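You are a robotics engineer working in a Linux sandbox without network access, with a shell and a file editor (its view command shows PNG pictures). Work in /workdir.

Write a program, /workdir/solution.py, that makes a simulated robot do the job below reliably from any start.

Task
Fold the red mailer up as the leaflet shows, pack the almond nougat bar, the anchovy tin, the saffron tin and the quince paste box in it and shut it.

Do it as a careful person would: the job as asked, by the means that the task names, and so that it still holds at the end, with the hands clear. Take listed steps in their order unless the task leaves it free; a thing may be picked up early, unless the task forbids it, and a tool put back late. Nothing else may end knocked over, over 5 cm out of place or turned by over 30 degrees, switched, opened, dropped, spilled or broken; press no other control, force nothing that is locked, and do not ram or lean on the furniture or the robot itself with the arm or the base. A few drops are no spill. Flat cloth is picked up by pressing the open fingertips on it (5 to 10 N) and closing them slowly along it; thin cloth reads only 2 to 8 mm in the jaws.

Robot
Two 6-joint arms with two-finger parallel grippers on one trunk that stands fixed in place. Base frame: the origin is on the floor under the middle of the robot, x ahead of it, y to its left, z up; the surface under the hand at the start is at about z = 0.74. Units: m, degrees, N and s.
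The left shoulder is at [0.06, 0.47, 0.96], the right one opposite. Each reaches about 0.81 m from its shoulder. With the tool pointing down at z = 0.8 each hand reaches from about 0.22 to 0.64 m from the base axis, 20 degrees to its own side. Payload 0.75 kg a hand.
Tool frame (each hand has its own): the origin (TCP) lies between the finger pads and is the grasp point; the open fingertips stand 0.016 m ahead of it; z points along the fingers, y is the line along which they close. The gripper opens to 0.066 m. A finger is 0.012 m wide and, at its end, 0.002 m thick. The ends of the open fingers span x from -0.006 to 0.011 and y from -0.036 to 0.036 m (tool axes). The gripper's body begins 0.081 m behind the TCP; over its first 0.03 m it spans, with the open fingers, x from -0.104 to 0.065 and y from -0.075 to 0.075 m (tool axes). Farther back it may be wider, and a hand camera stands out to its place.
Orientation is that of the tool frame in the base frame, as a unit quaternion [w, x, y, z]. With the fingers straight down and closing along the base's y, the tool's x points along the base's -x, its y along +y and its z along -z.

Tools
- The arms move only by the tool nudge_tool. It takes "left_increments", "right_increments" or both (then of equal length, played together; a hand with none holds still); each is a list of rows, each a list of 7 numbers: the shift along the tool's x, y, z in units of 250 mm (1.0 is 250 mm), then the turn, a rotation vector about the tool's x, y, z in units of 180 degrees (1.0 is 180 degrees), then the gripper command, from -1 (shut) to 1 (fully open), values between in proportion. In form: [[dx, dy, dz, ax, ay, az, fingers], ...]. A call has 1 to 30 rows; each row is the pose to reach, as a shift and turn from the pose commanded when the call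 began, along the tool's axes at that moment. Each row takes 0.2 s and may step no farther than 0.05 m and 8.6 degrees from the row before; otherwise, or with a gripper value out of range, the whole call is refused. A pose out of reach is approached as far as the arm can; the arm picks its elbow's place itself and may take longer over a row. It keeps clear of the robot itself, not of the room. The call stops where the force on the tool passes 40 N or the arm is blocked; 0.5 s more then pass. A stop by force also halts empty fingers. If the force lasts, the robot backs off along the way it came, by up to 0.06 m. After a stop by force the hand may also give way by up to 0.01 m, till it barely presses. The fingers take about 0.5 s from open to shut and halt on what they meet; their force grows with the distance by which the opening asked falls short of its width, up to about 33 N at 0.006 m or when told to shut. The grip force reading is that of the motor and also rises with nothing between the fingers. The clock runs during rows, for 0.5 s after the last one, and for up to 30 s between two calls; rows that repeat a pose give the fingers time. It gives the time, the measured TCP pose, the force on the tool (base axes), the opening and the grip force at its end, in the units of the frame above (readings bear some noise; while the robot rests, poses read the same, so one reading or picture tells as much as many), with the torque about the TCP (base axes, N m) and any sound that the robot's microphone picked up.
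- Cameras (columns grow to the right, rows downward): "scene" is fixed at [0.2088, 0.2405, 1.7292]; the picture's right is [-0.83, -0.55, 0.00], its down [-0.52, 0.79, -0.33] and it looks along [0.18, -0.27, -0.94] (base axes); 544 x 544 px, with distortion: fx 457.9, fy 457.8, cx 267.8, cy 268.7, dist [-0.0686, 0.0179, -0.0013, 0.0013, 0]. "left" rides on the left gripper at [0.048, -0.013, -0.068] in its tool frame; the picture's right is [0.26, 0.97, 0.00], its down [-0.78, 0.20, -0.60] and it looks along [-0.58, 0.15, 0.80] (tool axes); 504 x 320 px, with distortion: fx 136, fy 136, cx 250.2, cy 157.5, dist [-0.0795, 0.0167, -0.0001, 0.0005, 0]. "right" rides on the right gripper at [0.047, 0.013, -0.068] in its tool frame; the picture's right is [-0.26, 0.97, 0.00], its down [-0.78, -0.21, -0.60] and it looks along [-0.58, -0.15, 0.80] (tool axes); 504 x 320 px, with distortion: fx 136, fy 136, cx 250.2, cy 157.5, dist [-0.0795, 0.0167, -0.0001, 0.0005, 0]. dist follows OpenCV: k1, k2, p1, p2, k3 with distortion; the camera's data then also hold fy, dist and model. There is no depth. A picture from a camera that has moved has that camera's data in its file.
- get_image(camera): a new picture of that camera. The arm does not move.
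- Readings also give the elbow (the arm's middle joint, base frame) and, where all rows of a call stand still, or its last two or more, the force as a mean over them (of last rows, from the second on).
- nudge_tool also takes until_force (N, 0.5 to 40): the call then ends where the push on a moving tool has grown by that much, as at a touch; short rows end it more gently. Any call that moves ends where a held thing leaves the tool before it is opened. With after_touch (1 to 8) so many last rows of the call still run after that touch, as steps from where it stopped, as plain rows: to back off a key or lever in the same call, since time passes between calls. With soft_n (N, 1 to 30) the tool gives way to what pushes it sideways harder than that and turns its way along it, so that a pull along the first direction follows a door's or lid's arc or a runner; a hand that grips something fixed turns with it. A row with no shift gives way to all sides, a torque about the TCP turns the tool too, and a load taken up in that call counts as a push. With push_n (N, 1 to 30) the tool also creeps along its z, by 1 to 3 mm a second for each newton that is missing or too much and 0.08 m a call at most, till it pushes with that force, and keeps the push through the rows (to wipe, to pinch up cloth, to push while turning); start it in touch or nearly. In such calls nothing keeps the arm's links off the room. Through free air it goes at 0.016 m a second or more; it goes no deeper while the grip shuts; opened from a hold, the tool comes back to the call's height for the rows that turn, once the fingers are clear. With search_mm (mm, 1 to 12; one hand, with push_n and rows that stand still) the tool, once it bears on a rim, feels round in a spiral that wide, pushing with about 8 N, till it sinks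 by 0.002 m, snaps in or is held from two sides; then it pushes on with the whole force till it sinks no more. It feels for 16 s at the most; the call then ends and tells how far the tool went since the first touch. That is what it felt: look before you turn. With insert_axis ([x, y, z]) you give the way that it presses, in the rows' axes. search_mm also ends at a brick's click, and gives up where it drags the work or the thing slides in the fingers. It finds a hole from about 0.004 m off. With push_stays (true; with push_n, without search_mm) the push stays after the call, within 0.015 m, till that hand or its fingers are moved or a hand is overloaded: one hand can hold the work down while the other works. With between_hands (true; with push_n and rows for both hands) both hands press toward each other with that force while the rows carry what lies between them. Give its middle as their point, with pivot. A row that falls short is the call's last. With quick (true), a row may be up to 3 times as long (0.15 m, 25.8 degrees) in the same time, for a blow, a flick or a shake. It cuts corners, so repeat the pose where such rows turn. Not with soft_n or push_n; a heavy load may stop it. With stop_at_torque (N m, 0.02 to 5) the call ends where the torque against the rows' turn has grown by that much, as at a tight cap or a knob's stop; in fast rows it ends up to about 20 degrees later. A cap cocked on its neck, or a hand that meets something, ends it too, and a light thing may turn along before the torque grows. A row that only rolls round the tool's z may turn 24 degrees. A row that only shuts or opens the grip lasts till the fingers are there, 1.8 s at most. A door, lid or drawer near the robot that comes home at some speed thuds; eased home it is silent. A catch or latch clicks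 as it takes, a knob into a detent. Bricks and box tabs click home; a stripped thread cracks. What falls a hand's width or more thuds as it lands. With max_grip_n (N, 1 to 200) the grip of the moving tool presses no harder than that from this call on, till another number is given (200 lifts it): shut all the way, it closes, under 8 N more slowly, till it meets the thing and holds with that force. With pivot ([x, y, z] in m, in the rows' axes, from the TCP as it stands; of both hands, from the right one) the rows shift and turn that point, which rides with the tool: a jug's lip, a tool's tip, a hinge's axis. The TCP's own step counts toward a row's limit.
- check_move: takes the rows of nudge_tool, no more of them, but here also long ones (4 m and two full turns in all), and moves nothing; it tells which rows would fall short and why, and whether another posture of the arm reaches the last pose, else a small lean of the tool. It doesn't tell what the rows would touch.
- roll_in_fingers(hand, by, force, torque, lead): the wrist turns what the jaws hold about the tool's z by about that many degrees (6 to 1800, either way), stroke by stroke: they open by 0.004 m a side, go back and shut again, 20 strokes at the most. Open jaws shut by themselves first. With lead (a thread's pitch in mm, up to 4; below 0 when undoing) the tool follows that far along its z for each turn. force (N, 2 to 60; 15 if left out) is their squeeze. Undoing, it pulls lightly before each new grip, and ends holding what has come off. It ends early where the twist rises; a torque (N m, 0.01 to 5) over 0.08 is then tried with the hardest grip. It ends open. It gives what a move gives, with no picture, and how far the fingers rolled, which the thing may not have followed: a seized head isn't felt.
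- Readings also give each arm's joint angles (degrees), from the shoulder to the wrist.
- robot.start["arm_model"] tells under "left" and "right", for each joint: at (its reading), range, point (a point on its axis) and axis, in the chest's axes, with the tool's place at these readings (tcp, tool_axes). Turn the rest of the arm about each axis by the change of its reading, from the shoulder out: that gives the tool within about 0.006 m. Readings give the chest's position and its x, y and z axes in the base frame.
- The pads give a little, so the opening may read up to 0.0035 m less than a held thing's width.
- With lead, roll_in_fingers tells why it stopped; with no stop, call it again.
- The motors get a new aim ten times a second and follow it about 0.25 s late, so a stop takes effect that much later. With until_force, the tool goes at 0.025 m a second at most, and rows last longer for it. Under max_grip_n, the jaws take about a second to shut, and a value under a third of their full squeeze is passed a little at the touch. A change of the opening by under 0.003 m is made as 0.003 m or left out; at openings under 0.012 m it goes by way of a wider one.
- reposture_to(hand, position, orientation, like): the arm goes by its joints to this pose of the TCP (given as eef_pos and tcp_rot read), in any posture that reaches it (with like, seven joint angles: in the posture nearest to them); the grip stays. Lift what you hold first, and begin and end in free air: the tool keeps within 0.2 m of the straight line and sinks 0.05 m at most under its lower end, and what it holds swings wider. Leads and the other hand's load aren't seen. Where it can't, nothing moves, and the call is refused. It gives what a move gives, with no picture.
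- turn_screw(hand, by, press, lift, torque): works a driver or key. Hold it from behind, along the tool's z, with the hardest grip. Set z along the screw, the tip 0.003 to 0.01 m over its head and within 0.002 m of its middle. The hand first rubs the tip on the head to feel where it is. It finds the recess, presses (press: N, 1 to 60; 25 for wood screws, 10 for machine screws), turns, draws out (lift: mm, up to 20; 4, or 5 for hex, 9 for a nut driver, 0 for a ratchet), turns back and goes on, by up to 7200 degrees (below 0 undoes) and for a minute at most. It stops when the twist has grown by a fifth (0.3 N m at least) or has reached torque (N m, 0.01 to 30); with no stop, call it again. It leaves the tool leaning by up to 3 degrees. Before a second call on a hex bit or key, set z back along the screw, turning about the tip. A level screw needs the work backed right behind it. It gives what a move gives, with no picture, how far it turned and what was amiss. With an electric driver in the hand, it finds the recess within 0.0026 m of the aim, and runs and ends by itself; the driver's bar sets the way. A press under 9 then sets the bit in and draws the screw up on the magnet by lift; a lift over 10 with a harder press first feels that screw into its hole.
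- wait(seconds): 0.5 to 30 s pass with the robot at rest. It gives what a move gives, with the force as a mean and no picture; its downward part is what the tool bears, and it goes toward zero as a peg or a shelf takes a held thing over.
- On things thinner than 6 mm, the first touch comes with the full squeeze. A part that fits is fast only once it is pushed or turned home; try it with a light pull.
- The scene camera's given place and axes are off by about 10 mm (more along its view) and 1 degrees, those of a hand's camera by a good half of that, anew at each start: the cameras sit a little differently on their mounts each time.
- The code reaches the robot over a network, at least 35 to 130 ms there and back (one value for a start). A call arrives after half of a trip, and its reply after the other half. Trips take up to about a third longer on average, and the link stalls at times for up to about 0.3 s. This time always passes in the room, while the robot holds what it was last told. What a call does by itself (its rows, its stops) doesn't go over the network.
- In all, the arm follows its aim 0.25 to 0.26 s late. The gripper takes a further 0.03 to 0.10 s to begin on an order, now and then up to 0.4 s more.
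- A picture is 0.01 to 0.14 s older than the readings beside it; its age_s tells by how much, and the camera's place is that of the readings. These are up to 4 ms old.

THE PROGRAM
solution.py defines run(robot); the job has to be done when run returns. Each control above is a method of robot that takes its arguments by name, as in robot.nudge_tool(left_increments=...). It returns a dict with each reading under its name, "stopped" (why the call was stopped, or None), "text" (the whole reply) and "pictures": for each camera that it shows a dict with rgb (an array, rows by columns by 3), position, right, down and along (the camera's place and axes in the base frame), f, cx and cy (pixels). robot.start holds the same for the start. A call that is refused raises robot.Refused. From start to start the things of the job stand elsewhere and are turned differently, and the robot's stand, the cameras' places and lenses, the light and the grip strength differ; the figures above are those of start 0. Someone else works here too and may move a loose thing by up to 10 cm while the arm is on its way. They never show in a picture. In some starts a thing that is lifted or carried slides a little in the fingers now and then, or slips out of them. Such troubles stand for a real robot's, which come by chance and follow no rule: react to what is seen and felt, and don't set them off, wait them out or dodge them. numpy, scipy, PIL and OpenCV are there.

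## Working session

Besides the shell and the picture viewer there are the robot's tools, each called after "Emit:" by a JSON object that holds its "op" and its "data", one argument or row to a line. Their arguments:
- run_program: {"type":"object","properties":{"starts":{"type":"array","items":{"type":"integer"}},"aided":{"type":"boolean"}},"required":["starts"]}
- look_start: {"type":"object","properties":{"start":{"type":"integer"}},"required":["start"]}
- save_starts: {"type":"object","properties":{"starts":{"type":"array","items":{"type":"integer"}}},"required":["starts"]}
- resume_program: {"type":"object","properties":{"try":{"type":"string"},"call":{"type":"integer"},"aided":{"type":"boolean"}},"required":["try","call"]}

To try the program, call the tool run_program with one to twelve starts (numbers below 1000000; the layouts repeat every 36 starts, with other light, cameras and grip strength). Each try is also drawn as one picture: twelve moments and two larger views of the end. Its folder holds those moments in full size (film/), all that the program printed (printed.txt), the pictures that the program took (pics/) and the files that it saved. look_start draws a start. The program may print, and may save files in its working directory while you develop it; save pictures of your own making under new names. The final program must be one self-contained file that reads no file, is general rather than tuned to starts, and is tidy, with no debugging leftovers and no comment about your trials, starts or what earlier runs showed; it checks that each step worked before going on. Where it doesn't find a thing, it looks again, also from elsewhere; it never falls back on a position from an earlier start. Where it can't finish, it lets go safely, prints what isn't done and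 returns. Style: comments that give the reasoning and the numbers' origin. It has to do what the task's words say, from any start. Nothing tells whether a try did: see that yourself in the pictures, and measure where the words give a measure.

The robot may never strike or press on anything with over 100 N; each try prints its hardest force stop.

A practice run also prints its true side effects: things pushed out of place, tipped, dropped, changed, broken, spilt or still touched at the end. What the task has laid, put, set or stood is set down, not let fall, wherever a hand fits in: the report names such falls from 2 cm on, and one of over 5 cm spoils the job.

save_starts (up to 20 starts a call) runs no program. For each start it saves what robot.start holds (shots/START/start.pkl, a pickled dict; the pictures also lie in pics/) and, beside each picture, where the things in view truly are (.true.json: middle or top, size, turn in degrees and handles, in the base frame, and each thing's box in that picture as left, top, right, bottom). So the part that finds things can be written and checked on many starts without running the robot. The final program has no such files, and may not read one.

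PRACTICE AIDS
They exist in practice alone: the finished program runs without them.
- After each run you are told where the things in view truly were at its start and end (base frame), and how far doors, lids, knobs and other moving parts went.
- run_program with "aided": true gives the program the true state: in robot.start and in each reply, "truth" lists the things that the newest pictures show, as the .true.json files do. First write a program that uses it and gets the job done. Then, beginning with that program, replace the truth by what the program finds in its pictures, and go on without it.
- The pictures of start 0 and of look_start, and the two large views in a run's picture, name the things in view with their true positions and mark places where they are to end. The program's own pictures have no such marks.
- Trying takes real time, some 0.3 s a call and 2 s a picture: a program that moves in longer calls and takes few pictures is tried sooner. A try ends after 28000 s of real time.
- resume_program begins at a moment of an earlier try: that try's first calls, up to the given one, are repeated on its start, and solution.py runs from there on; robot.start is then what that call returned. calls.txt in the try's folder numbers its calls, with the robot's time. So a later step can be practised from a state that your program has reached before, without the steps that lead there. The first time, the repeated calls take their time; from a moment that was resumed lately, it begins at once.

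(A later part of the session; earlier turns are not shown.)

```bash
cd /workdir && sed -n 1,230p p/70_fold.py
```

```text
# ---------------------------------------------------------------- folding
# The board's creases keep about 0.6 of a bend beyond 12 degrees, so a panel that is to stay
# square has to be bent nearly double.

OPEN = 0.066
SIDES = {"left": 1, "right": -1}
WALLS = {"back": 1, "front": -1}
RIM_HEIGHT = 60.6   # mm: top of a finished side wall
HOME = 90, 80, 99.5     # the angles of its three creases


def pad(side, opening=OPEN):
    """The end of one finger's pad, in tool axes."""
    return TIP + Y * side * opening / 2


def jaws(opening):
    """The gripper command for an opening (m)."""
    return float(np.clip(2 * opening / OPEN - 1, -1, 1))


class Folder(Watcher):
    """The single moves that fold the mailer. Each ends with a look at what it has done."""

    def __init__(self, robot):
        super().__init__(robot)
        self.holding = None     # the place at which the right hand presses the mailer down
        self.locked = set()     # the sides whose tabs are home
        self.rolling = None     # the side that is being locked
        self.clicked = set()    # the sides whose tabs were heard to click
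        self.tries = 1          # how often the present step has been begun

    def at(self, place, R, point, fingers=None):
        """Way point that puts the tool's `point` at `place` (mm), with both place and R in mailer axes."""
        R = self.mailer.axes @ R
        return self.mailer.point(*place) - R @ point, R, fingers

    def felt(self, arm, point):
        """Where the tool's `point` is, in mailer axes (mm)."""
        p, R = self.where(arm)
        return self.mailer.axes.T @ (p + R @ point - self.mailer.point(0, 0, 0)) / MM

    def check_clamp(self, panel):
        """Jaws shut on the board read 1.8 mm, empty ones 0."""
        if not 0.0007 < self.reply["left_grip_width"] < 0.005:
            raise Failed(f"the {panel} isn't between the fingers")

    def survey(self, folds=None, moved=0.005):
        """Look at the mailer from the left, without turning the wrist over; again if it is found elsewhere."""
        arm, flipped = self.left, self.left.aim[4] < 0
        for again in range(3):
            before = self.mailer.place.copy()
            middle = self.mailer.point(0, 0, 0).clip(vec(0.36, -0.1, 0), vec(0.44, 0.3, 1)) + Z * 0.02 * again
            # From right beside it the lid would be seen edge on. A second try is judged from elsewhere.
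            front = (0.0, -0.035)[(self.tries + again) % 2] * np.sign(cosd(before[2]))
            if flipped:
                p, R = middle + vec(front, 0.22, 0.15), tool_frame(vec(0.05, -1, -0.3), -X)
            else:
                p, R = middle + vec(front, 0.18, 0.16), tool_frame(vec(0.1, -0.5, -1), X)
            self.travel({arm: (p, R, 1)}, flipped)
            self.look([arm, None], folds, moved, anywhere=True)
            if self.agreement > 0.5 and np.linalg.norm((self.mailer.place - before)[:2]) < 0.03:
                return
            self.let_up()
            moved = 0.015
        if self.agreement < 0.4:
            raise Failed("the mailer wasn't found")

    def check(self, spreads, moved=0.005):
        """See what a move has done, starting from what it was meant to do."""
        self.mailer.folds.update(self.outcomes[0])
        self.survey(spreads, moved)

    def press(self, arm, p, R, force):
        """Bring the fingertips down on what lies at this pose, and press with this force."""
        self.go(arm, [(p + Z * 0.012, R, None)], hold=0)
        self.go(arm, [(p + Z * 0.001, R, None), (*arm.pressing(p, R, force * Z / 2), None), (*arm.pressing(p, R, force), None)],
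                step=0.004)

    def hold_down(self):
        """Press the right fingertips on the flap or rim next to them, so that the mailer can't slide or turn."""
        if self.holding is not None and np.abs((self.mailer.place - self.holding) / vec(0.012, 0.012, 6)).max() < 1:
            return
        self.let_up()
        arm, side = self.right, "right" if cosd(self.mailer.place[2]) > 0 else "left"
        s = SIDES[side]
        out = self.mailer.axes @ Y * s
        if side in self.locked:
            # The hand keeps away from the lid, and its wide side is turned outward to leave room for
            # the other hand. The rim is right over the floor's edge, so the push is a little inward.
            spot, roll, least, opening, force = vec(-26, s * 96, RIM_HEIGHT), -1, 25, 0.052, -24 * Z - 4 * out
        else:
            spot, roll, least, opening, force = vec(0, s * 185, CARD / MM), 1, 5, OPEN, -14 * Z
        for tilt in range(least, 56, 5):
            pose = lambda: self.at(spot, tool_frame(-Y * s * sind(tilt) - Z * cosd(tilt), X * s * roll), TIP + X * 0.003 * roll)[:2]
            if all(arm.within_reach(pose()[0] + Z * height, pose()[1]) for height in (-0.015, 0.05)):
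                break
        p, R = pose()
        self.travel({arm: (p + Z * 0.08 + out * 0.03, R, jaws(opening))})
        self.go(arm, [(p + Z * 0.035 + out * 0.01, R, None)], hold=0)
        self.look([arm, None], moved=0.003)
        self.holding = self.mailer.place.copy()
        self.press(arm, *pose(), force)

    def let_up(self):
        if self.holding is not None:
            arm, self.holding = self.right, None
            p, R = self.where(arm)
            self.go(arm, [(p + Z * 0.008, R, None)], step=0.006, hold=0)
            self.go(arm, [(p + Z * 0.07 - R[:, 2] * 0.06, R, None)], hold=0)
            self.park(arm)

    def drag(self, *places):
        """Slide the mailer through these places: by its front wall, or, while that lies flat,
        with the open fingertips pressed on its floor."""
        arm, wall, turn = self.left, self.mailer.folds["front"] > 60, places[-1][2] - self.mailer.place[2]
        s = np.sign(cosd(self.mailer.place[2]))
        self.let_up()

        def pose(place):
            # Where the mailer is too far off, the hand takes it nearer to the arm's side and slants.
            mailer = Mailer(*place)
            if wall:
                spot, R = (-60, 22 * s * slant, 36), about(X, -17 * s * slant) @ tool_frame(-Z + X * 0.03, X * roll)
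            else:
                spot, R = (25 - 22 * slant, 0, CARD / MM), about(Y, -15 * slant) @ tool_frame(-Z, Y * roll)
            return mailer.point(*spot) - mailer.axes @ R @ TIP, mailer.axes @ R

        # Of the two ways to hold the hand, take the one that keeps the wrist's roll in its range.
        for slant, roll in ((slant, roll) for slant in range(3) for roll in (1, -1)):
            if all(arm.within_reach(*pose(place)) for place in (self.mailer.place, *places)):
                p, R = pose(self.mailer.place)
                if abs(arm.posture(p, R)[5] + np.radians(turn) / 2) < np.pi / 2 and arm.within_reach(p + Z * 0.11, R):
                    break
        else:
            raise Failed("the mailer is out of reach")
        over = lambda: vec(*pose(self.mailer.place)[0][:2], TABLE + 0.146) - self.mailer.axes @ X * (0.002 if wall else 0.01)
        self.travel({arm: (over() + vec(0, 0.24, 0.04), R, 0.2 if wall else 1)})
        self.go(arm, [(over(), None, None)])
        self.look([arm])
        p, R = pose(self.mailer.place)
        path = []
        for start, end in zip((self.mailer.place, *places), places):
            count = 4 + int(max(np.linalg.norm((end - start)[:2]) / 0.012, abs(end[2] - start[2]) / 4.5))
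            path += [pose(start + (end - start) * part) for part in np.sin(np.linspace(0, np.pi / 2, count)) ** 2]
        self.go(arm, [(p + Z * 0.05, R, None)], hold=0)
        if wall:
            self.go(arm, [(p, R, None), (p, R, -0.3), (p, R, -0.7), (p, R, -1)], hold=2)
            self.check_clamp("front wall")
            self.go(arm, [(*step, None) for step in path], hold=2)
        else:
            self.press(arm, p, R, -Z * 8)
            self.go(arm, [(*arm.pressing(*step, -Z * 8), None) for step in path], hold=2)
        self.mailer.place = places[-1].copy()
        p, R = self.where(arm)
        self.go(arm, [(p, R, -0.7), (p, R, -0.3)] if wall else [(p + Z * 0.008, R, None)], step=0.006, hold=1)
        self.go(arm, [(p + Z * 0.05, R, None), (over(), R, None), (over() + vec(0, 0.2, 0.03), R, None)], hold=0)
        self.survey(moved=0.015)

    def peel(self, edge, inward, radius, force=5):
        """Lift a flat flap by 60 degrees: push a fingertip against its cut edge, and carry that up by friction."""
        arm, R, point = self.left, tool_frame(inward * sind(18) - Z * cosd(18), -inward), pad(1)
        at = lambda ahead, z: self.at(edge + inward * ahead + Z * z, R, point, 1)
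        height = lambda: self.felt(arm, point)[2]
        self.travel({arm: at(-50, 140)})
        self.go(arm, [at(-15, 50)])
        self.look([arm])
        # The edge is only 2.6 mm high, so the table is felt for first, and then met again lightly:
        # a fingertip that presses on it sticks.
        self.go(arm, [at(-5, 14)], hold=0)
        self.go(arm, [at(-4, 6), at(-4, -0.8)], step=0.005)
        table = height()
        self.go(arm, [at(-4, 10)], hold=0)
        self.go(arm, [at(-4, table + 2.5)], step=0.004)
        low = 2 * table + 2.9 - height()
        self.go(arm, [at(-4, low)], step=0.002)
        # Pushing with the waist joint alone leaves the height as it is.
        way = unit(np.cross(Z, at(0, 0)[0] - arm.shoulder))
        way *= np.sign(way @ self.mailer.axes @ inward)
        pushing = lambda ahead, z, push: (*arm.pressing(*at(ahead, z)[:2], push, point), 1)
        for _ in range(3):
            self.go(arm, [pushing(-4, low, way * (force + 1))], step=0.003)
            if (self.felt(arm, point) - edge) @ inward > -1.2:
                break
            low += 0.4
        self.go(arm, [pushing(radius * (1 - cosd(a)), table + radius * sind(a), force * (way * cosd(a) - Z * sind(a) / 2))
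                     for a in range(4, 61, 4)], step=0.003, hold=0)
        return R

    def lift_ear(self, wall):
        """Bend a flat wall's left ear up, so that the fingers can get under it."""
        arm, ear, x = self.left, f"left {wall} ear", WALLS[wall] * 80
        R = self.peel(vec(x, 149.7, 0), -Y, 55)
        self.go(arm, [self.at(vec(x, 158, 60), R, pad(1)), self.at(vec(x, 165, 75), R, pad(1))], step=0.015)
        self.mailer.folds[ear] = 25
        self.expect({ear: 2})
        self.look([arm], {ear: 15})

    def fold_wall(self, wall, place):
        """Clamp a wall's raised left ear and turn the wall over, while the table bears the floor.

        Once the wall stands, the mailer is carried along to `place`."""
        arm, ear, k = self.left, f"left {wall} ear", WALLS[wall]
        start, grip = self.mailer.place.copy(), tool_frame(-Y * cosd(20) - X * k * sind(20), -Z * k)
        first = self.mailer.folds[wall] if self.mailer.folds[wall] > 10 else 0

        def holding(angle, fingers=-1.0, carried=1.0):
            # The ear's own crease is bent so that the gripper's body stays off the table.
            bend = np.interp(angle, (0, 30, 60, 90, 120, 135, 157), (52, 48, 30, 5, -3, -18, -33))
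            mailer = self.mailer.copy(**{wall: angle, ear: bend})
            mailer.place = start + (place - start) * carried
            p, R = mailer.on_panel(ear, (k * 92, 112, -1.3 * (fingers > -1)), grip)
            return p - R @ pad(k, OPEN * (1 + fingers) / 2) + Z * 0.003 * sind(angle) ** 2, R, fingers

        p, R, _ = holding(first, 0.3, 0)
        out = self.mailer.axes @ Y
        under = 0.005 * (R[:, 1] * k if first else -Z)
        self.go(arm, [(arm.pose(arm.aim)[0] + out * 0.05 + Z * (0.1 if arm.pose(arm.aim)[0][2] < TABLE + 0.12 else 0), None, None)], hold=0)
        self.travel({arm: (p + out * 0.09 + Z * 0.13, holding(max(first, 15), 0.3, 0)[1], 0.3)}, flipped=True)
        self.go(arm, [(p + out * 0.055 + under, R, None)], hold=0)
        self.go(arm, [(p + out * 0.02 + under, R, None), (p, R, None)], step=0.012, hold=0)
        self.go(arm, [holding(first, fingers, 0) for fingers in (0, -0.3, -0.6, -0.9, -1)], hold=2)
        self.check_clamp(ear)
        self.let_up()
        self.expect({wall: 86, ear: 3}, *({wall: angle, ear: 20} for angle in (60, 35, 5)))
        angles = np.linspace(first, 120, 13)[1:]
        self.go(arm, [holding(a, carried=np.clip((i - 3) / 5, 0, 1)) for i, a in enumerate(angles)], hold=0)
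        self.mailer.place = place.copy()
```

```bash
cd /workdir && sed -n 231,445p p/70_fold.py
```

```text
        # The crease ends at 148 degrees, and the soft arm needs 9 more to get it there.
        self.go(arm, [holding(135), holding(157)])
        self.reply = self.robot.wait(seconds=25)    # a crease that is held goes on setting
        self.go(arm, [holding(a) for a in (135, 120, 100, 90)], hold=0)
        p, R, _ = holding(85)
        self.go(arm, [(p, R, -0.8), (p, R, -0.4), (p - R[:, 2] * 0.05 + Z * 0.02, R, None)], step=0.015, hold=0)
        self.check({wall: 8, ear: 10, f"right {wall} ear": 8}, 0.015)

    def crease(self, panel):
        """Fold an ear or a wing from the side: sweep it round with one fingertip, then pinch it to its wall.

        The fingertip starts low and far from the crease, or it would push the wall over instead."""
        arm, (wall, (_, y), (_, s), _) = self.left, PANELS[panel]
        k = WALLS.get(wall, 1)
        # Where on the blank the fingertips are (mm) and how far the hand dips, at the sweep's start
        # and end: as low as the table and the other panels leave room for.
        heights, dips, radius = {"back": ((87, 98), (27, 20), 42), "front": ((81, 87), (32, 28), 42),
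                                 "lid": ((152, 160), (15, 15), 34)}[wall]
        # A wall is left a little beyond upright; the lid stays as it is.
        rest, give = (87, 1) if wall in WALLS else (self.mailer.folds[wall], 0)
        finger = -s * k     # with the gripper's wide side up, this one is nearer to the box's middle

        def at(out, inside, opening, force=np.zeros(3), lean=0.0):
            height, dip = (np.interp(-out, (-20, 10), ends) for ends in (heights, dips))
            grip = tool_frame(-Y * s * cosd(dip) - X * k * sind(dip), -Z * s * k)
            p, R = self.mailer.copy(**{wall: rest + give * lean}).on_panel(wall, (k * height, y + s * out, inside), grip)
            point = pad(finger, opening * MM)
            return *arm.pressing(p - R @ point, R, R @ grip.T @ force, point), jaws(opening * MM)

        def around(angle, gap, force=0.0, lean=0.0):
            r = np.interp(angle, (80, 140), (radius, 24))
            out, inside = r * cosd(angle) + 2 * sind(angle), r * sind(angle) - 2 * cosd(angle)
            return at(out, inside, max(inside, radius * (angle < 91)) + gap, force * vec(0, -s * sind(angle), max(0, cosd(angle))), lean)

        # The finger's back is a wedge of 25 degrees, so it has to start that much behind the panel.
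        behind = min(self.mailer.folds[panel] - 35, 30)
        outside = at(75, radius * sind(behind) - 3, 20)
        p, R, _ = outside
        self.travel({arm: (p + Z * 0.06 - R[:, 2] * 0.03, R, jaws(0.02))}, flipped=True)
        self.expect(*({panel: angle} for angle in (92, 62, 35, 5)))
        self.go(arm, [outside, at(radius + 4, radius * sind(behind) - 3, 20)], step=0.02, hold=0)
        self.go(arm, [around(a, 12, 2.5 * np.clip(a / 60, 0, 1)) for a in np.linspace(behind + 10, 90, 9)], hold=0)
        # From here on the other finger backs the wall. A wing is pinched flatter: short of square, it would land on the rim.
        pinch = around(150, -4 if give else -7, lean=6)
        self.go(arm, [around(a, 4, 3) for a in (100, 110, 120, 130, 140)] + [pinch], hold=3)
        self.reply = self.robot.wait(seconds=2)
        # It stays there while the jaws open, so that the wall is left as upright as its crease allows.
        self.go(arm, [around(a, 0, lean=8) for a in (140, 125, 110, 95)], step=0.015)
        self.go(arm, [at(0, radius, radius + 10), at(25, radius, radius + 10), at(75, radius, radius + 10)], step=0.015)
        self.check({panel: 12, wall: 5 if give else 8})

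    def at_flap(self, side, finger, y, z, tilt, opening=66, inside=0.0):
        """Way point for a side flap: the outer (1) or inner (-1) fingertip is at y and z (mm), with the fingers tilted inward.

        On the first side the gripper's motor faces the lid, so the hand leans away from that. `inside`
        the box it is nearer to the middle, to clear the front wall, and leans more; but far to the left
        that would straighten the wrist, so there it leans less once it is past the wing."""
        s, eased = SIDES[side], np.interp(self.mailer.place[1], (0.23, 0.3), (0, 6)) * np.interp(tilt, (15, 35), (1, 0))
        R = about(Y, -(10 + inside * (10 - eased)) * (s > 0)) @ tool_frame(-Y * s * sind(tilt) - Z * cosd(tilt), Y * s)
        return self.at(vec(-33 + 16 * inside, s * y, z), R, pad(finger, opening * MM), jaws(opening * MM))

    @staticmethod
    def flap(side, *values):
        """Values for the three creases of a side flap."""
        return {f"{side} {name}": value for name, value in zip(("outer", "rim", "inner"), values)}

    def lift_flap(self, side):
        """Bend the end of a flat side flap up, so that a finger can get under it."""
        arm, s = self.left, SIDES[side]
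        R = self.peel(vec(-31, s * 222.8, 0), -Y * s, 64)
        self.go(arm, [self.at(vec(-31, s * 203, 66), R, pad(1)), self.at(vec(-31, s * 235, 75), R, pad(1))], step=0.015)
        self.mailer.folds.update(self.flap(side, 2, 18, 5))
        self.expect(self.flap(side, 0, 1, 0))
        self.look([arm], self.flap(side, 6, 12, 6))

    @staticmethod
    def on_flap(outer, curl, depth, off=0.0):
        """y and z (mm) of the back of a flap's inner wall, `depth` in from its edge and `off` away from it.

        `curl` is the sum of the two creases along the rim. The first of them bends first, and
        gives some of that back once the tabs ride on the floor."""
        rim = np.interp(curl, (0, 90, 130, 157, 180), (0, 85, 98, 98, 65))
        chain = (58, outer), (6.7, outer + rim), (55.7 - depth, outer + curl), (1.3 + off, outer + curl - 90)
        return vec(98.3, 1.3) + sum(length * vec(cosd(a), sind(a)) for length, a in chain)

    def raise_flap(self, side):
        """Break in the flap's creases: stand its outer wall up, then curl it along its rim, so that it will clear the ears."""
        arm = self.left
        under = lambda *steps: [self.at_flap(side, 1, y, z, 50) for y, z in steps]
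        over = lambda *steps: [self.at_flap(side, -1, *step) for step in steps]
        # The fingertip works its way out toward the edge: the other way, friction would jam the flap.
        lifting = lambda *angles: under(*(self.on_flap(outer, 36 + outer / 10, 42 - outer / 7) for outer in angles))
        self.travel({arm: under((250, 75))[0]})
        self.expect(*(self.flap(side, *angles) for angles in ((21, 50, 2), (2, 50, 2), (45, 5, 0), (2, 10, 2))))
        self.go(arm, under((240, 30), (232, 7)), step=0.02, hold=0)
        self.go(arm, under((185, 7)) + lifting(*range(0, 91, 10)), step=0.012, hold=8)
        self.go(arm, lifting(75, 60, 45), step=0.02, hold=0)
        # As in a bending brake: one fingertip takes the outer wall down to the table, the other
        # finger is behind the inner wall, and the hand turns upright.
        self.go(arm, over((112, 85, 42, 66), (120, 62, 38, 50), (128, 43, 34, 32)), step=0.012, hold=0)
        self.go(arm, over((136, 30, 28, 22), (142, 18, 18, 16), (144, 9, 8, 12), (144, 4, 0, 12), (144, 3, -15, 12)),
                step=0.006, turn=5, hold=10)
        self.go(arm, over((143, 14, 0, 18), (136, 32, 8, 26), (122, 52, 8, 46), (106, 80, 8, 66), (106, 125, 8, 66), (140, 145, 8, 66)),
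                step=0.016, hold=0)
        self.check(self.flap(side, 8, 8, 3))

    def roll_flap(self, side):
        """Push the curled flap over the ears with one fingertip while the other backs its outer wall, and pinch its tabs home."""
        arm, folds = self.left, self.mailer.folds

        def at(outer, curl, depth, off=0.0, squeeze=0.0):
            # The hand turns upright as the inner wall comes down. The outer finger keeps well off
            # until it is lower than the rim; from then on its tip or its pad touches the outer wall.
            tilt = np.interp(outer + curl, (160, 178, 195, 210, 225, 238, 247, 270), (42, 32, 18, 5, -6, -12, -10, 0))
            y, z = self.on_flap(outer, curl, depth, off)
            by_tip = (1.3 - (y - 98.3) * sind(outer) + (z - 1.3) * cosd(outer)) / sind(outer + tilt)
            by_pad = (99.6 + 58 * cosd(outer) - y) * cosd(tilt) - (1.3 + 58 * sind(outer) - z) * sind(tilt)
            opening = max(by_tip, by_pad) + np.interp(outer + curl, (130, 150, 180), (66, 20, 1)) + 2 * off
            return self.at_flap(side, -1, y + squeeze / 2, z, tilt, np.clip(opening - squeeze, 0, 66), inside=1)

        outer, curl = folds[side + " outer"], folds[side + " rim"] + folds[side + " inner"]
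        p, R, _ = at(outer, curl, 16, 22)
        self.travel({arm: (p + Z * 0.07 + self.mailer.axes @ Y * SIDES[side] * 0.02, R, 1)})
        self.go(arm, [(p, R, 1)], hold=0)
        # A flap whose tabs aren't home springs back to about half of each bend.
        self.expect(*(self.flap(side, *angles) for angles in (HOME, (50, 50, 62), (45, 50, 10), (21, 50, 2))))
        self.rolling, self.heard = side, ""
        way = (28, 56, 16), (38, 58, 16), (50, 64, 16), (62, 75, 14), (74, 86, 12), (84, 94, 10), (90, 105, 10), (90, 120, 12), (90, 135, 14)
        self.go(arm, [at(a, max(b, curl + 5), depth) for a, b, depth in way if a >= min(90, outer + 4)], step=0.01, hold=0)
        for squeeze in (11, 14, 9, 14):
            # From here the tabs ride on the floor, and the wall has to rise by 4 mm. As the hand
            # turns back upright, the pad's friction helps with that.
            self.go(arm, [at(90, 148, 17), at(90, 157, 18), at(90, 165, 19), at(90, 173, 20), at(90, 180, 21), at(90, 180, 21, squeeze=10)],
                    step=0.004, turn=4, hold=5)
            # Squeezed hard, the wall can't sink into its slots. So the grip is eased to little more
            # than the 7 N with which it springs open, and the fingers stroke it down.
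            p, R = arm.pose(arm.aim)
            self.go(arm, [(p, R, -1)], hold=4, max_grip_n=squeeze)
            self.go(arm, [(p - Z * 0.014, R, None)], step=0.002, hold=3)
            self.go(arm, [(p - Z * 0.007, R, jaws(0.016)), (p, R, None)], step=0.004, hold=0, max_grip_n=200)
            if "click" in self.heard:
                break
        self.go(arm, [(None, None, -0.2), (p - R[:, 2] * 0.07, R, 0.3), self.at_flap(side, 1, 220, 140, 15, 44, 1)], step=0.02)
        self.check(self.flap(side, 8, 10, 10))

    def note_locked(self):
        """A side is locked if it stands upright and its tabs have clicked. With no click it is pinched twice more first."""
        side, self.rolling = self.rolling, None
        if side and "click" in self.heard:
            self.clicked.add(side)
        if side and self.mailer.folds[side + " outer"] > 78 and (side in self.clicked or self.tries > 2):
            home = {**self.flap(side, *HOME), **{name: 90 for wall in WALLS for name in (wall, f"{side} {wall} ear")}}
            self.mailer.folds.update(home)
            self.fixed.update(home)
            self.locked.add(side)

    def open_lid(self):
        """Clamp the tuck flap from its side and bend it in, while the lid is laid back out of the hands' way."""
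        arm = self.left
        angles = lambda: vec(self.mailer.folds["lid"], self.mailer.folds["tuck"])

        def at(lid, tuck, fingers=-1.0, radius=22, y=20):
            p, R = self.mailer.copy(lid=lid, tuck=tuck).on_panel("tuck", (231.6 + radius, y, 0), tool_frame(-X, -Z))
            return p - R @ TIP, R, fingers

        self.travel({arm: at(*angles(), 0.3, 40, 220)})
        self.go(arm, [at(*angles(), 0.3, 40, 130)])
        self.look([arm], {"lid": 6, "tuck": 6})
        start = angles()
        self.go(arm, [at(*start, 0.3, 30, 90)] + [at(*start, fingers) for fingers in (0.3, -0.1, -0.4, -0.7, -1)], step=0.02, hold=2)
        self.check_clamp("tuck flap")
        self.expect({"lid": -50, "tuck": 82}, {"lid": -25, "tuck": 45}, {"lid": 0, "tuck": 5})
        self.go(arm, [at(*start + (vec(-90, 138) - start) * part) for part in np.linspace(0.1, 1, 10)], step=0.015)
        self.reply = self.robot.wait(seconds=8)
        self.go(arm, [at(-75, 120), at(-60, 100), at(-47, 82), at(-47, 82, -0.6), at(-47, 82, -0.2), at(-47, 82, -0.2, 70),
                     at(-47, 82, -0.2, 80, 150)], step=0.02, hold=0)
        self.check({"lid": 12, "tuck": 15})

    def shut_lid(self):
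        """Bring the lid over with the front fingertip on the tuck flap, and steer that in behind the front wall.

        Halfway the other fingertip meets the lid, so that the two pushes all but cancel; it then presses the lid home."""
        arm, lid, tuck = self.left, self.mailer.folds["lid"], self.mailer.folds["tuck"]

        def at(panel, flat, lid, tuck, tilt, opening, force=np.zeros(3), off=0):
            # Far back the hand also leans to the left, for its reach.
            R = self.mailer.axes @ about(X, np.interp(lid, (-50, 20), (-28, 0))) @ tool_frame(X * sind(tilt) - Z * cosd(tilt), X)
            p = self.mailer.copy(lid=lid, tuck=tuck).on_panel(panel, (flat, 10, -1.3 - off), R)[0]
            point = pad(-1 if panel == "tuck" else 1, opening * MM)
            return *arm.pressing(p - R @ point, R, self.mailer.axes @ force, point), jaws(opening * MM)

        def steer(lid, tuck, pushing=1, off=0):
            # The force that the two creases call for, at about 0.35 N m a radian each.
            force = vec(np.interp(lid, (-45, 0, 40, 70), (-1.5, -0.5, 1.5, 2.5)), 0, np.interp(lid, (-45, 0), (-2, -4.5)))
            return at("tuck", 261.6, lid, tuck, np.interp(lid, (10, 42, 75), (0, -8, 25)), 44, force * pushing, off)

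        def onward(*steps):
            return [steer(*step) for step in steps if step[0] > lid + 10]

        on_lid = lambda lid, tilt, opening, force, off=0: at("lid", 184, lid, 0, tilt, opening, -Z * force, off)
        if lid < 5:
            self.hold_down()
        p, R, fingers = steer(lid, tuck, 0, 12)
        self.travel({arm: (p + Z * 0.02 + Y * 0.16, R, fingers)})
        self.expect(*({"lid": angle, "tuck": 88} for angle in (90, 70, 45, 20, -5, -30)))
        self.go(arm, [(p + Z * 0.012 + Y * 0.05, R, None), (p, R, None)], step=0.025)
        self.go(arm, [steer(lid + 2, tuck + 6), steer(lid + 10, max(95, tuck + 8)), *onward((-15, 100), (0, 102), (12, 102))], step=0.008)
        self.let_up()   # the right wing is about to pass the holding fingers
        # The tuck flap's edge clears the front wall from 102 degrees on.
        self.go(arm, onward((28, 102), (42, 106), (50, 109), (58, 111)) + [steer(lid, 112) for lid in (63, 68, 73)], step=0.008)
        self.go(arm, [on_lid(74, 22, 54, 5), on_lid(76, 14, 66, 5), on_lid(83, 6, 66, 6), on_lid(90, -3, 66, 7)], step=0.004)
        self.go(arm, [on_lid(90, -3, 66, 14)], step=0.004, hold=3)
        self.go(arm, [on_lid(90, -3, 66, 0, 3), on_lid(90, -3, 66, 0, 25)], step=0.006, hold=0)
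        self.go(arm, [on_lid(90, -3, 66, 0, 120)], step=0.02, hold=0)
        self.check({"lid": 6, "tuck": 6}, 0.012)
```

```bash
cd /workdir && cat p/80_pack.py
```

```text
# ---------------------------------------------------------------- packing
# The fingers thicken so fast that they only fit in over the middle of the box, so the items are
# stacked there: three layers of 17 mm under a lid 55 mm above the floor.

# name: its place in the stack (mm to the left of the middle, layer)
STACK = {"anchovy tin": (0, 0), "quince paste box": (33, 1), "saffron tin": (-31, 1), "almond nougat bar": (0, 2)}
GRIP = 12   # N: enough for the heaviest item, and easy on the cartons
PLATFORM = 0.187, 0.85      # m: the robot lets no part of a hand be both behind this x and under this z


def hand_points(opening):
    """Points over a hand's fingers, the rail that they run on and its cameras (tool axes)."""
    def block(*ranges):
        return np.stack(np.meshgrid(*[np.linspace(a, b, 2 + int((b - a) / 7)) for a, b in ranges]), -1).reshape(-1, 3) * MM

    parts = [block((-27, 27), (-78, 78), (-100, -73)), block((25, 67), (-27, 27), (-95, -64)), block((-106, -55), (-27, 27), (-135, -79))]
    for z in range(16, -70, -6):
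        grown = min(1, (16 - z) / 55)
        finger = block((-2.5 - 23.5 * grown, 7.5 + 22.5 * grown), (0, 2 + 26 * grown), (z, z)) + Y * opening / 2
        parts += [finger, finger * vec(1, -1, 1)]
    return np.vstack(parts)


class Packer(Folder):
    """Finds the items and stacks them in the mailer."""

    def __init__(self, robot):
        super().__init__(robot)
        self.things = {}        # the tray, and the items that are known to lie somewhere
        self.packed = set()
        self.trail = []         # the way points by which the item in a hand has come

    def look_over_table(self, wanted):
        """Find the tray and the unpacked items; from further places until the wanted one is among them."""
        arm = self.right
        self.let_up()
        for heading in (35, 55, 15):
            views = []
            for radius in (0.27, 0.41, 0.53):
                p = vec(*(arm.shoulder + about(Z, heading) @ X * radius)[:2], TABLE + 0.25)
                self.travel({arm: (*self.reachable(arm, p, 0), 1)})
                views.append(self.view(arm))
            self.park(arm)
            found = []
            for name in SIZES:
                if name in self.packed:
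                    continue
                thing = search_plane(name, views, vec(0.42, -0.14, TABLE), 0.32, found)
                if thing.score > (0.5 if name == "tray" else 0.62):
                    self.things[name] = self.grounded(thing)
                    found += [thing] * (name != "tray")
            if wanted in self.things:
                return
        raise Failed(f"the {wanted} wasn't found")

    def grounded(self, thing):
        """The thing with its foot at the height of what it lies on."""
        tray = self.things.get("tray")
        if thing.foot[2] <= TRAY_FLOOR and thing.name != "tray" and not self.in_mailer(thing):
            thing.foot[2] = TRAY_FLOOR if tray and tray.distance(thing.foot) < 0 else TABLE
        return thing

    def in_mailer(self, thing):
        return (np.abs((thing.foot - self.mailer.point(0, 0, 0)) @ self.mailer.axes)[:2] < (0.059, 0.098)).all()

    def spot(self, name):
        """The item as it is to lie in the mailer."""
        y, layer = STACK[name]
        return Thing(name, self.mailer.point(-1, y, CARD / MM + 17 * layer), self.mailer.place[2] + 90)

    def beside(self, name):
        """The item on the table, in line with the stack and well clear of the right wall."""
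        return Thing(name, self.mailer.point(-8, -190, 0), self.mailer.place[2] + 90)

    @staticmethod
    def over(thing, grasp, height=0.0, fingers=None):
        """Way point for a tool pose that is given in a thing's axes (y along its length), raised by `height`."""
        axes = about(Z, thing.yaw - 90)
        return thing.foot + axes @ grasp[0] + Z * height, axes @ grasp[1], fingers

    def fits(self, p, R, opening):
        """Whether a hand at this pose is clear of the mailer and of the robot's own platform."""
        points = p + hand_points(opening) @ R.T
        return not self.mailer.touches(points) and not (points[:, ::2] < PLATFORM).all(1).any()

    def serves(self, arm, thing, grasp, opening, heights=(0, 0.08)):
        poses = [self.over(thing, grasp, height)[:2] for height in heights]
        return all(arm.within_reach(*pose) for pose in poses) and all(self.fits(*pose, opening) for pose in poses)

    def on_the_way(self, thing, goal):
        """The item at places between where it lies and its goal; it enters the mailer over the right wall."""
        end = self.beside(thing.name) if self.in_mailer(goal) and not self.in_mailer(thing) else goal
        return [Thing(thing.name, thing.foot + (end.foot - thing.foot) * part, thing.yaw + (end.yaw - thing.yaw) * part)
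                for part in np.linspace(0, 1, 9)]

    def plan_grasp(self, arm, thing, goal):
        """A grip across the item's width that serves both where it lies and at its goal, or None.

        Of the item's two headings, `thing` is left with the one that the grip is meant for."""
        s, opening = SIDES[arm.name], thing.size[1] + 0.006
        turn = (thing.yaw - goal.yaw + 90) % 180 - 90
        for tilt, lean in sorted(((tilt, lean) for tilt in range(0, 41, 4) for lean in (0, -4, 4, -8, 8)),
                                 key=lambda pair: pair[0] + 4 * abs(pair[1])):
            # The gripper's narrow side is the lower one, and the lowest corner of a fingertip is 5 mm up.
            R = about(Y, lean) @ tool_frame(-Y * s * sind(tilt) - Z * cosd(tilt), X * s)
            grasp = Z * MM * (5 + 5 * sind(tilt) + 23 * abs(sind(lean))) - R @ TIP, R
            if not self.serves(arm, goal, grasp, opening - 0.004, (0, TABLE + 0.08 - goal.foot[2])):
                continue
            for way in (turn, turn - 180 * np.sign(turn)):
                thing.yaw = goal.yaw + way
                if self.serves(arm, thing, grasp, opening) and all(arm.within_reach(*self.over(place, grasp, 0.04)[:2])
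                                                                   for place in self.on_the_way(thing, goal)):
                    return grasp
        return None

    def plan(self, thing):
        """The hand, grip and goal for an item, or None. Where the tray keeps the mailer out of the
        right hand's reach, that hand sets the item down beside it, and the left one packs it."""
        options = [(self.right, self.spot)]
        if self.mailer.place[1] > 0.2:
            options = [(self.left, self.spot), (self.right, self.beside)]
        for arm, goal in options:
            if grasp := self.plan_grasp(arm, thing, goal(thing.name)):
                return arm, grasp, goal
        return None

    def approach(self, arm, name, grasp, opening):
        """Come down over an item, and find it afresh on the way: it may have been moved."""
        thing = self.things.pop(name)
        self.park(self.left if arm is self.right else self.right)
        if arm is self.left:    # it keeps in front of the open lid
            self.travel({arm: self.over(self.spot(name), grasp, 0.11)})
            self.go(arm, [self.over(self.beside(name), grasp, 0.12)], hold=0)
        self.travel({arm: self.over(thing, grasp, 0.1, jaws(opening))})
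        for heights, half, least in (((0.08,), 0.04, 0.65), ((0.045, 0.03), 0.012, 0.42)):
            self.go(arm, [self.over(thing, grasp, height) for height in heights])
            view = self.view(arm)
            seen = search_plane(name, [view], thing.foot, half)
            turn = (seen.yaw - thing.yaw + 90) % 180 - 90
            if seen.score < least:
                raise Failed(f"the {name} isn't where it was")
            seen.yaw = thing.yaw + turn
            # Close up the fingers hide much of its outline, so there it is only checked.
            if half > 0.02:
                thing = self.grounded(refine(seen, view))
            if abs(turn) > 15 or np.linalg.norm((seen.foot - thing.foot)[:2]) > 0.007:
                self.things[name] = seen
                raise Failed(f"the {name} has moved")
        return thing

    def slide(self, name):
        """Slide an item that can't be gripped where it lies, with both fingertips pressed on its top."""
        arm, thing, tray = self.right, self.things[name], self.things["tray"]
        toward = unit(((tray.foot if tray.distance(thing.foot) < 0 else vec(0.36, -0.2, 0)) - thing.foot) * vec(1, 1, 0))
        opening = min(OPEN, thing.size[0] - 0.016)
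        # The fingertips stand in line with its length, and the hand tilts about that line, narrow side down.
        for tilt, half_turn in ((tilt, half_turn) for tilt in range(0, 56, 5) for half_turn in (0, 180)):
            R = about(Z, half_turn) @ tool_frame(X * sind(tilt) - Z * cosd(tilt), Y)
            grasp = Z * thing.size[2] - R @ (TIP + X * 0.004 * (tilt > 0)), R
            if self.serves(arm, thing, grasp, opening, (-0.012, 0.08)):
                break
        thing = self.approach(arm, name, grasp, opening)
        moved = lambda length: Thing(name, thing.foot + toward * length, thing.yaw)
        length = next((length for length in np.arange(0.02, 0.1, 0.01) if self.plan(moved(length))), 0.08) + 0.025
        self.press(arm, *self.over(thing, grasp)[:2], -Z * 6.5)
        self.go(arm, [(*arm.pressing(*self.over(moved(length * part), grasp)[:2], toward * 2 - Z * 6.5), None)
                     for part in np.linspace(0, 1, 6)], step=0.008)
        self.things[name] = moved(length)
        self.go(arm, [self.over(moved(length), grasp, 0.01), self.over(moved(length), grasp, 0.08)], step=0.015, hold=0)

    def check_grip(self, arm, thing):
        """The pads give by up to 3.5 mm."""
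        if not -0.005 < self.reply[arm.name + "_grip_width"] - thing.size[1] < 0.004:
            raise Failed(f"the {thing.name} isn't in the fingers")

    def find_in_mailer(self, arm, name, grasp):
        """Look for an item from above its spot. It counts as packed if the next one can be laid beside or on it."""
        spot = self.spot(name)
        self.go(arm, [self.over(spot, grasp, TABLE + 0.085 - spot.foot[2])], step=0.012)
        seen = search_plane(name, [self.view(arm)], spot.foot, 0.05)
        if seen.score > 0.55:
            off = (seen.foot - spot.foot) @ self.mailer.axes
            if (np.abs(off) < (0.012, 0.02 if STACK[name][0] == 0 else 0.008, 1)).all() and abs(sind(seen.yaw - spot.yaw)) < 0.35:
                self.packed.add(name)
            else:
                self.things[name] = seen
        self.go(arm, [(arm.pose(arm.aim)[0] + self.mailer.axes @ Y * SIDES[arm.name] * 0.19, None, None)], hold=0)

    def pack(self, name):
        """One move toward having this item in the mailer."""
        self.let_up()
        if name not in self.things:
            self.look_over_table(name)
        if not (plan := self.plan(self.things[name])):
            return self.slide(name)
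        arm, grasp, goal = plan
        width = self.things[name].size[1]
        thing = self.approach(arm, name, grasp, width + (0.008 if self.in_mailer(self.things[name]) else 0.015))
        self.go(arm, [self.over(thing, grasp)], step=0.007)
        self.go(arm, [(None, None, -1)], hold=3, max_grip_n=GRIP)
        self.check_grip(arm, thing)
        self.carrying, self.trail = arm.name, [self.over(thing, grasp)]
        try:
            self.carry(arm, thing, grasp, goal)
            self.go(arm, [self.over(goal(name), grasp, 0.012)], step=0.015, hold=0)
            self.go(arm, [self.over(goal(name), grasp, -0.0015)], step=0.004)
        except Failed:
            # One that slips out over the mailer is looked for there first.
            if self.reply[arm.name + "_grip_width"] > 0.02 or not self.in_mailer(Thing(name, self.where(arm)[0], 0)):
                raise
        self.carrying = None
        self.go(arm, [(None, None, jaws(width + 0.006))], hold=3, max_grip_n=200)
        if self.in_mailer(goal(name)):
            self.find_in_mailer(arm, name, grasp)
        else:
            self.go(arm, [self.over(goal(name), grasp, 0.02), self.over(goal(name), grasp, 0.12)], step=0.015, hold=0)
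            self.things[name] = goal(name)

    def carry(self, arm, thing, grasp, goal):
        """Take the item to above its goal, as low as is free, so that it wouldn't fall far."""
        name, way = thing.name, self.on_the_way(thing, goal(thing.name))
        level = lambda place, height: self.over(place, grasp, TABLE + height - place.foot[2])
        low = next((height for height in (0.036, 0.06) if height > thing.foot[2] - TABLE + 0.01
                    and all(self.fits(*level(place, height)[:2], thing.size[1] + 0.02) for place in way)
                    and not any(self.mailer.touches(place.outline()[0].reshape(-1, 3) * vec(1, 1, 0) + Z * (TABLE + height), 0.015)
                                for place in way)), 0.076)

        def onward(*points, **options):
            self.go(arm, list(points), **options)
            self.trail += points
            self.check_grip(arm, thing)

        onward(level(thing, low), step=0.015, hold=0)
        onward(*(level(place, low) for place in way[4::4]), step=0.025)
        if self.in_mailer(goal(name)):
            onward(level(way[-1], 0.076), step=0.02)
            self.look([arm, None], moved=0.003)
            onward(level(goal(name), 0.076), step=0.02)

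    def put_back(self):
        """Take an item that is still in the fingers back the way it came, and set it down."""
        arm = getattr(self, self.carrying)
        if self.reply[arm.name + "_grip_width"] > 0.02:
            p, R, _ = self.trail[0]
            self.go(arm, self.trail[:0:-1] + [(p + Z * 0.012, R, None)], step=0.02, hold=0)
            self.go(arm, [(p, R, None)], step=0.004)
        self.carrying = None
```

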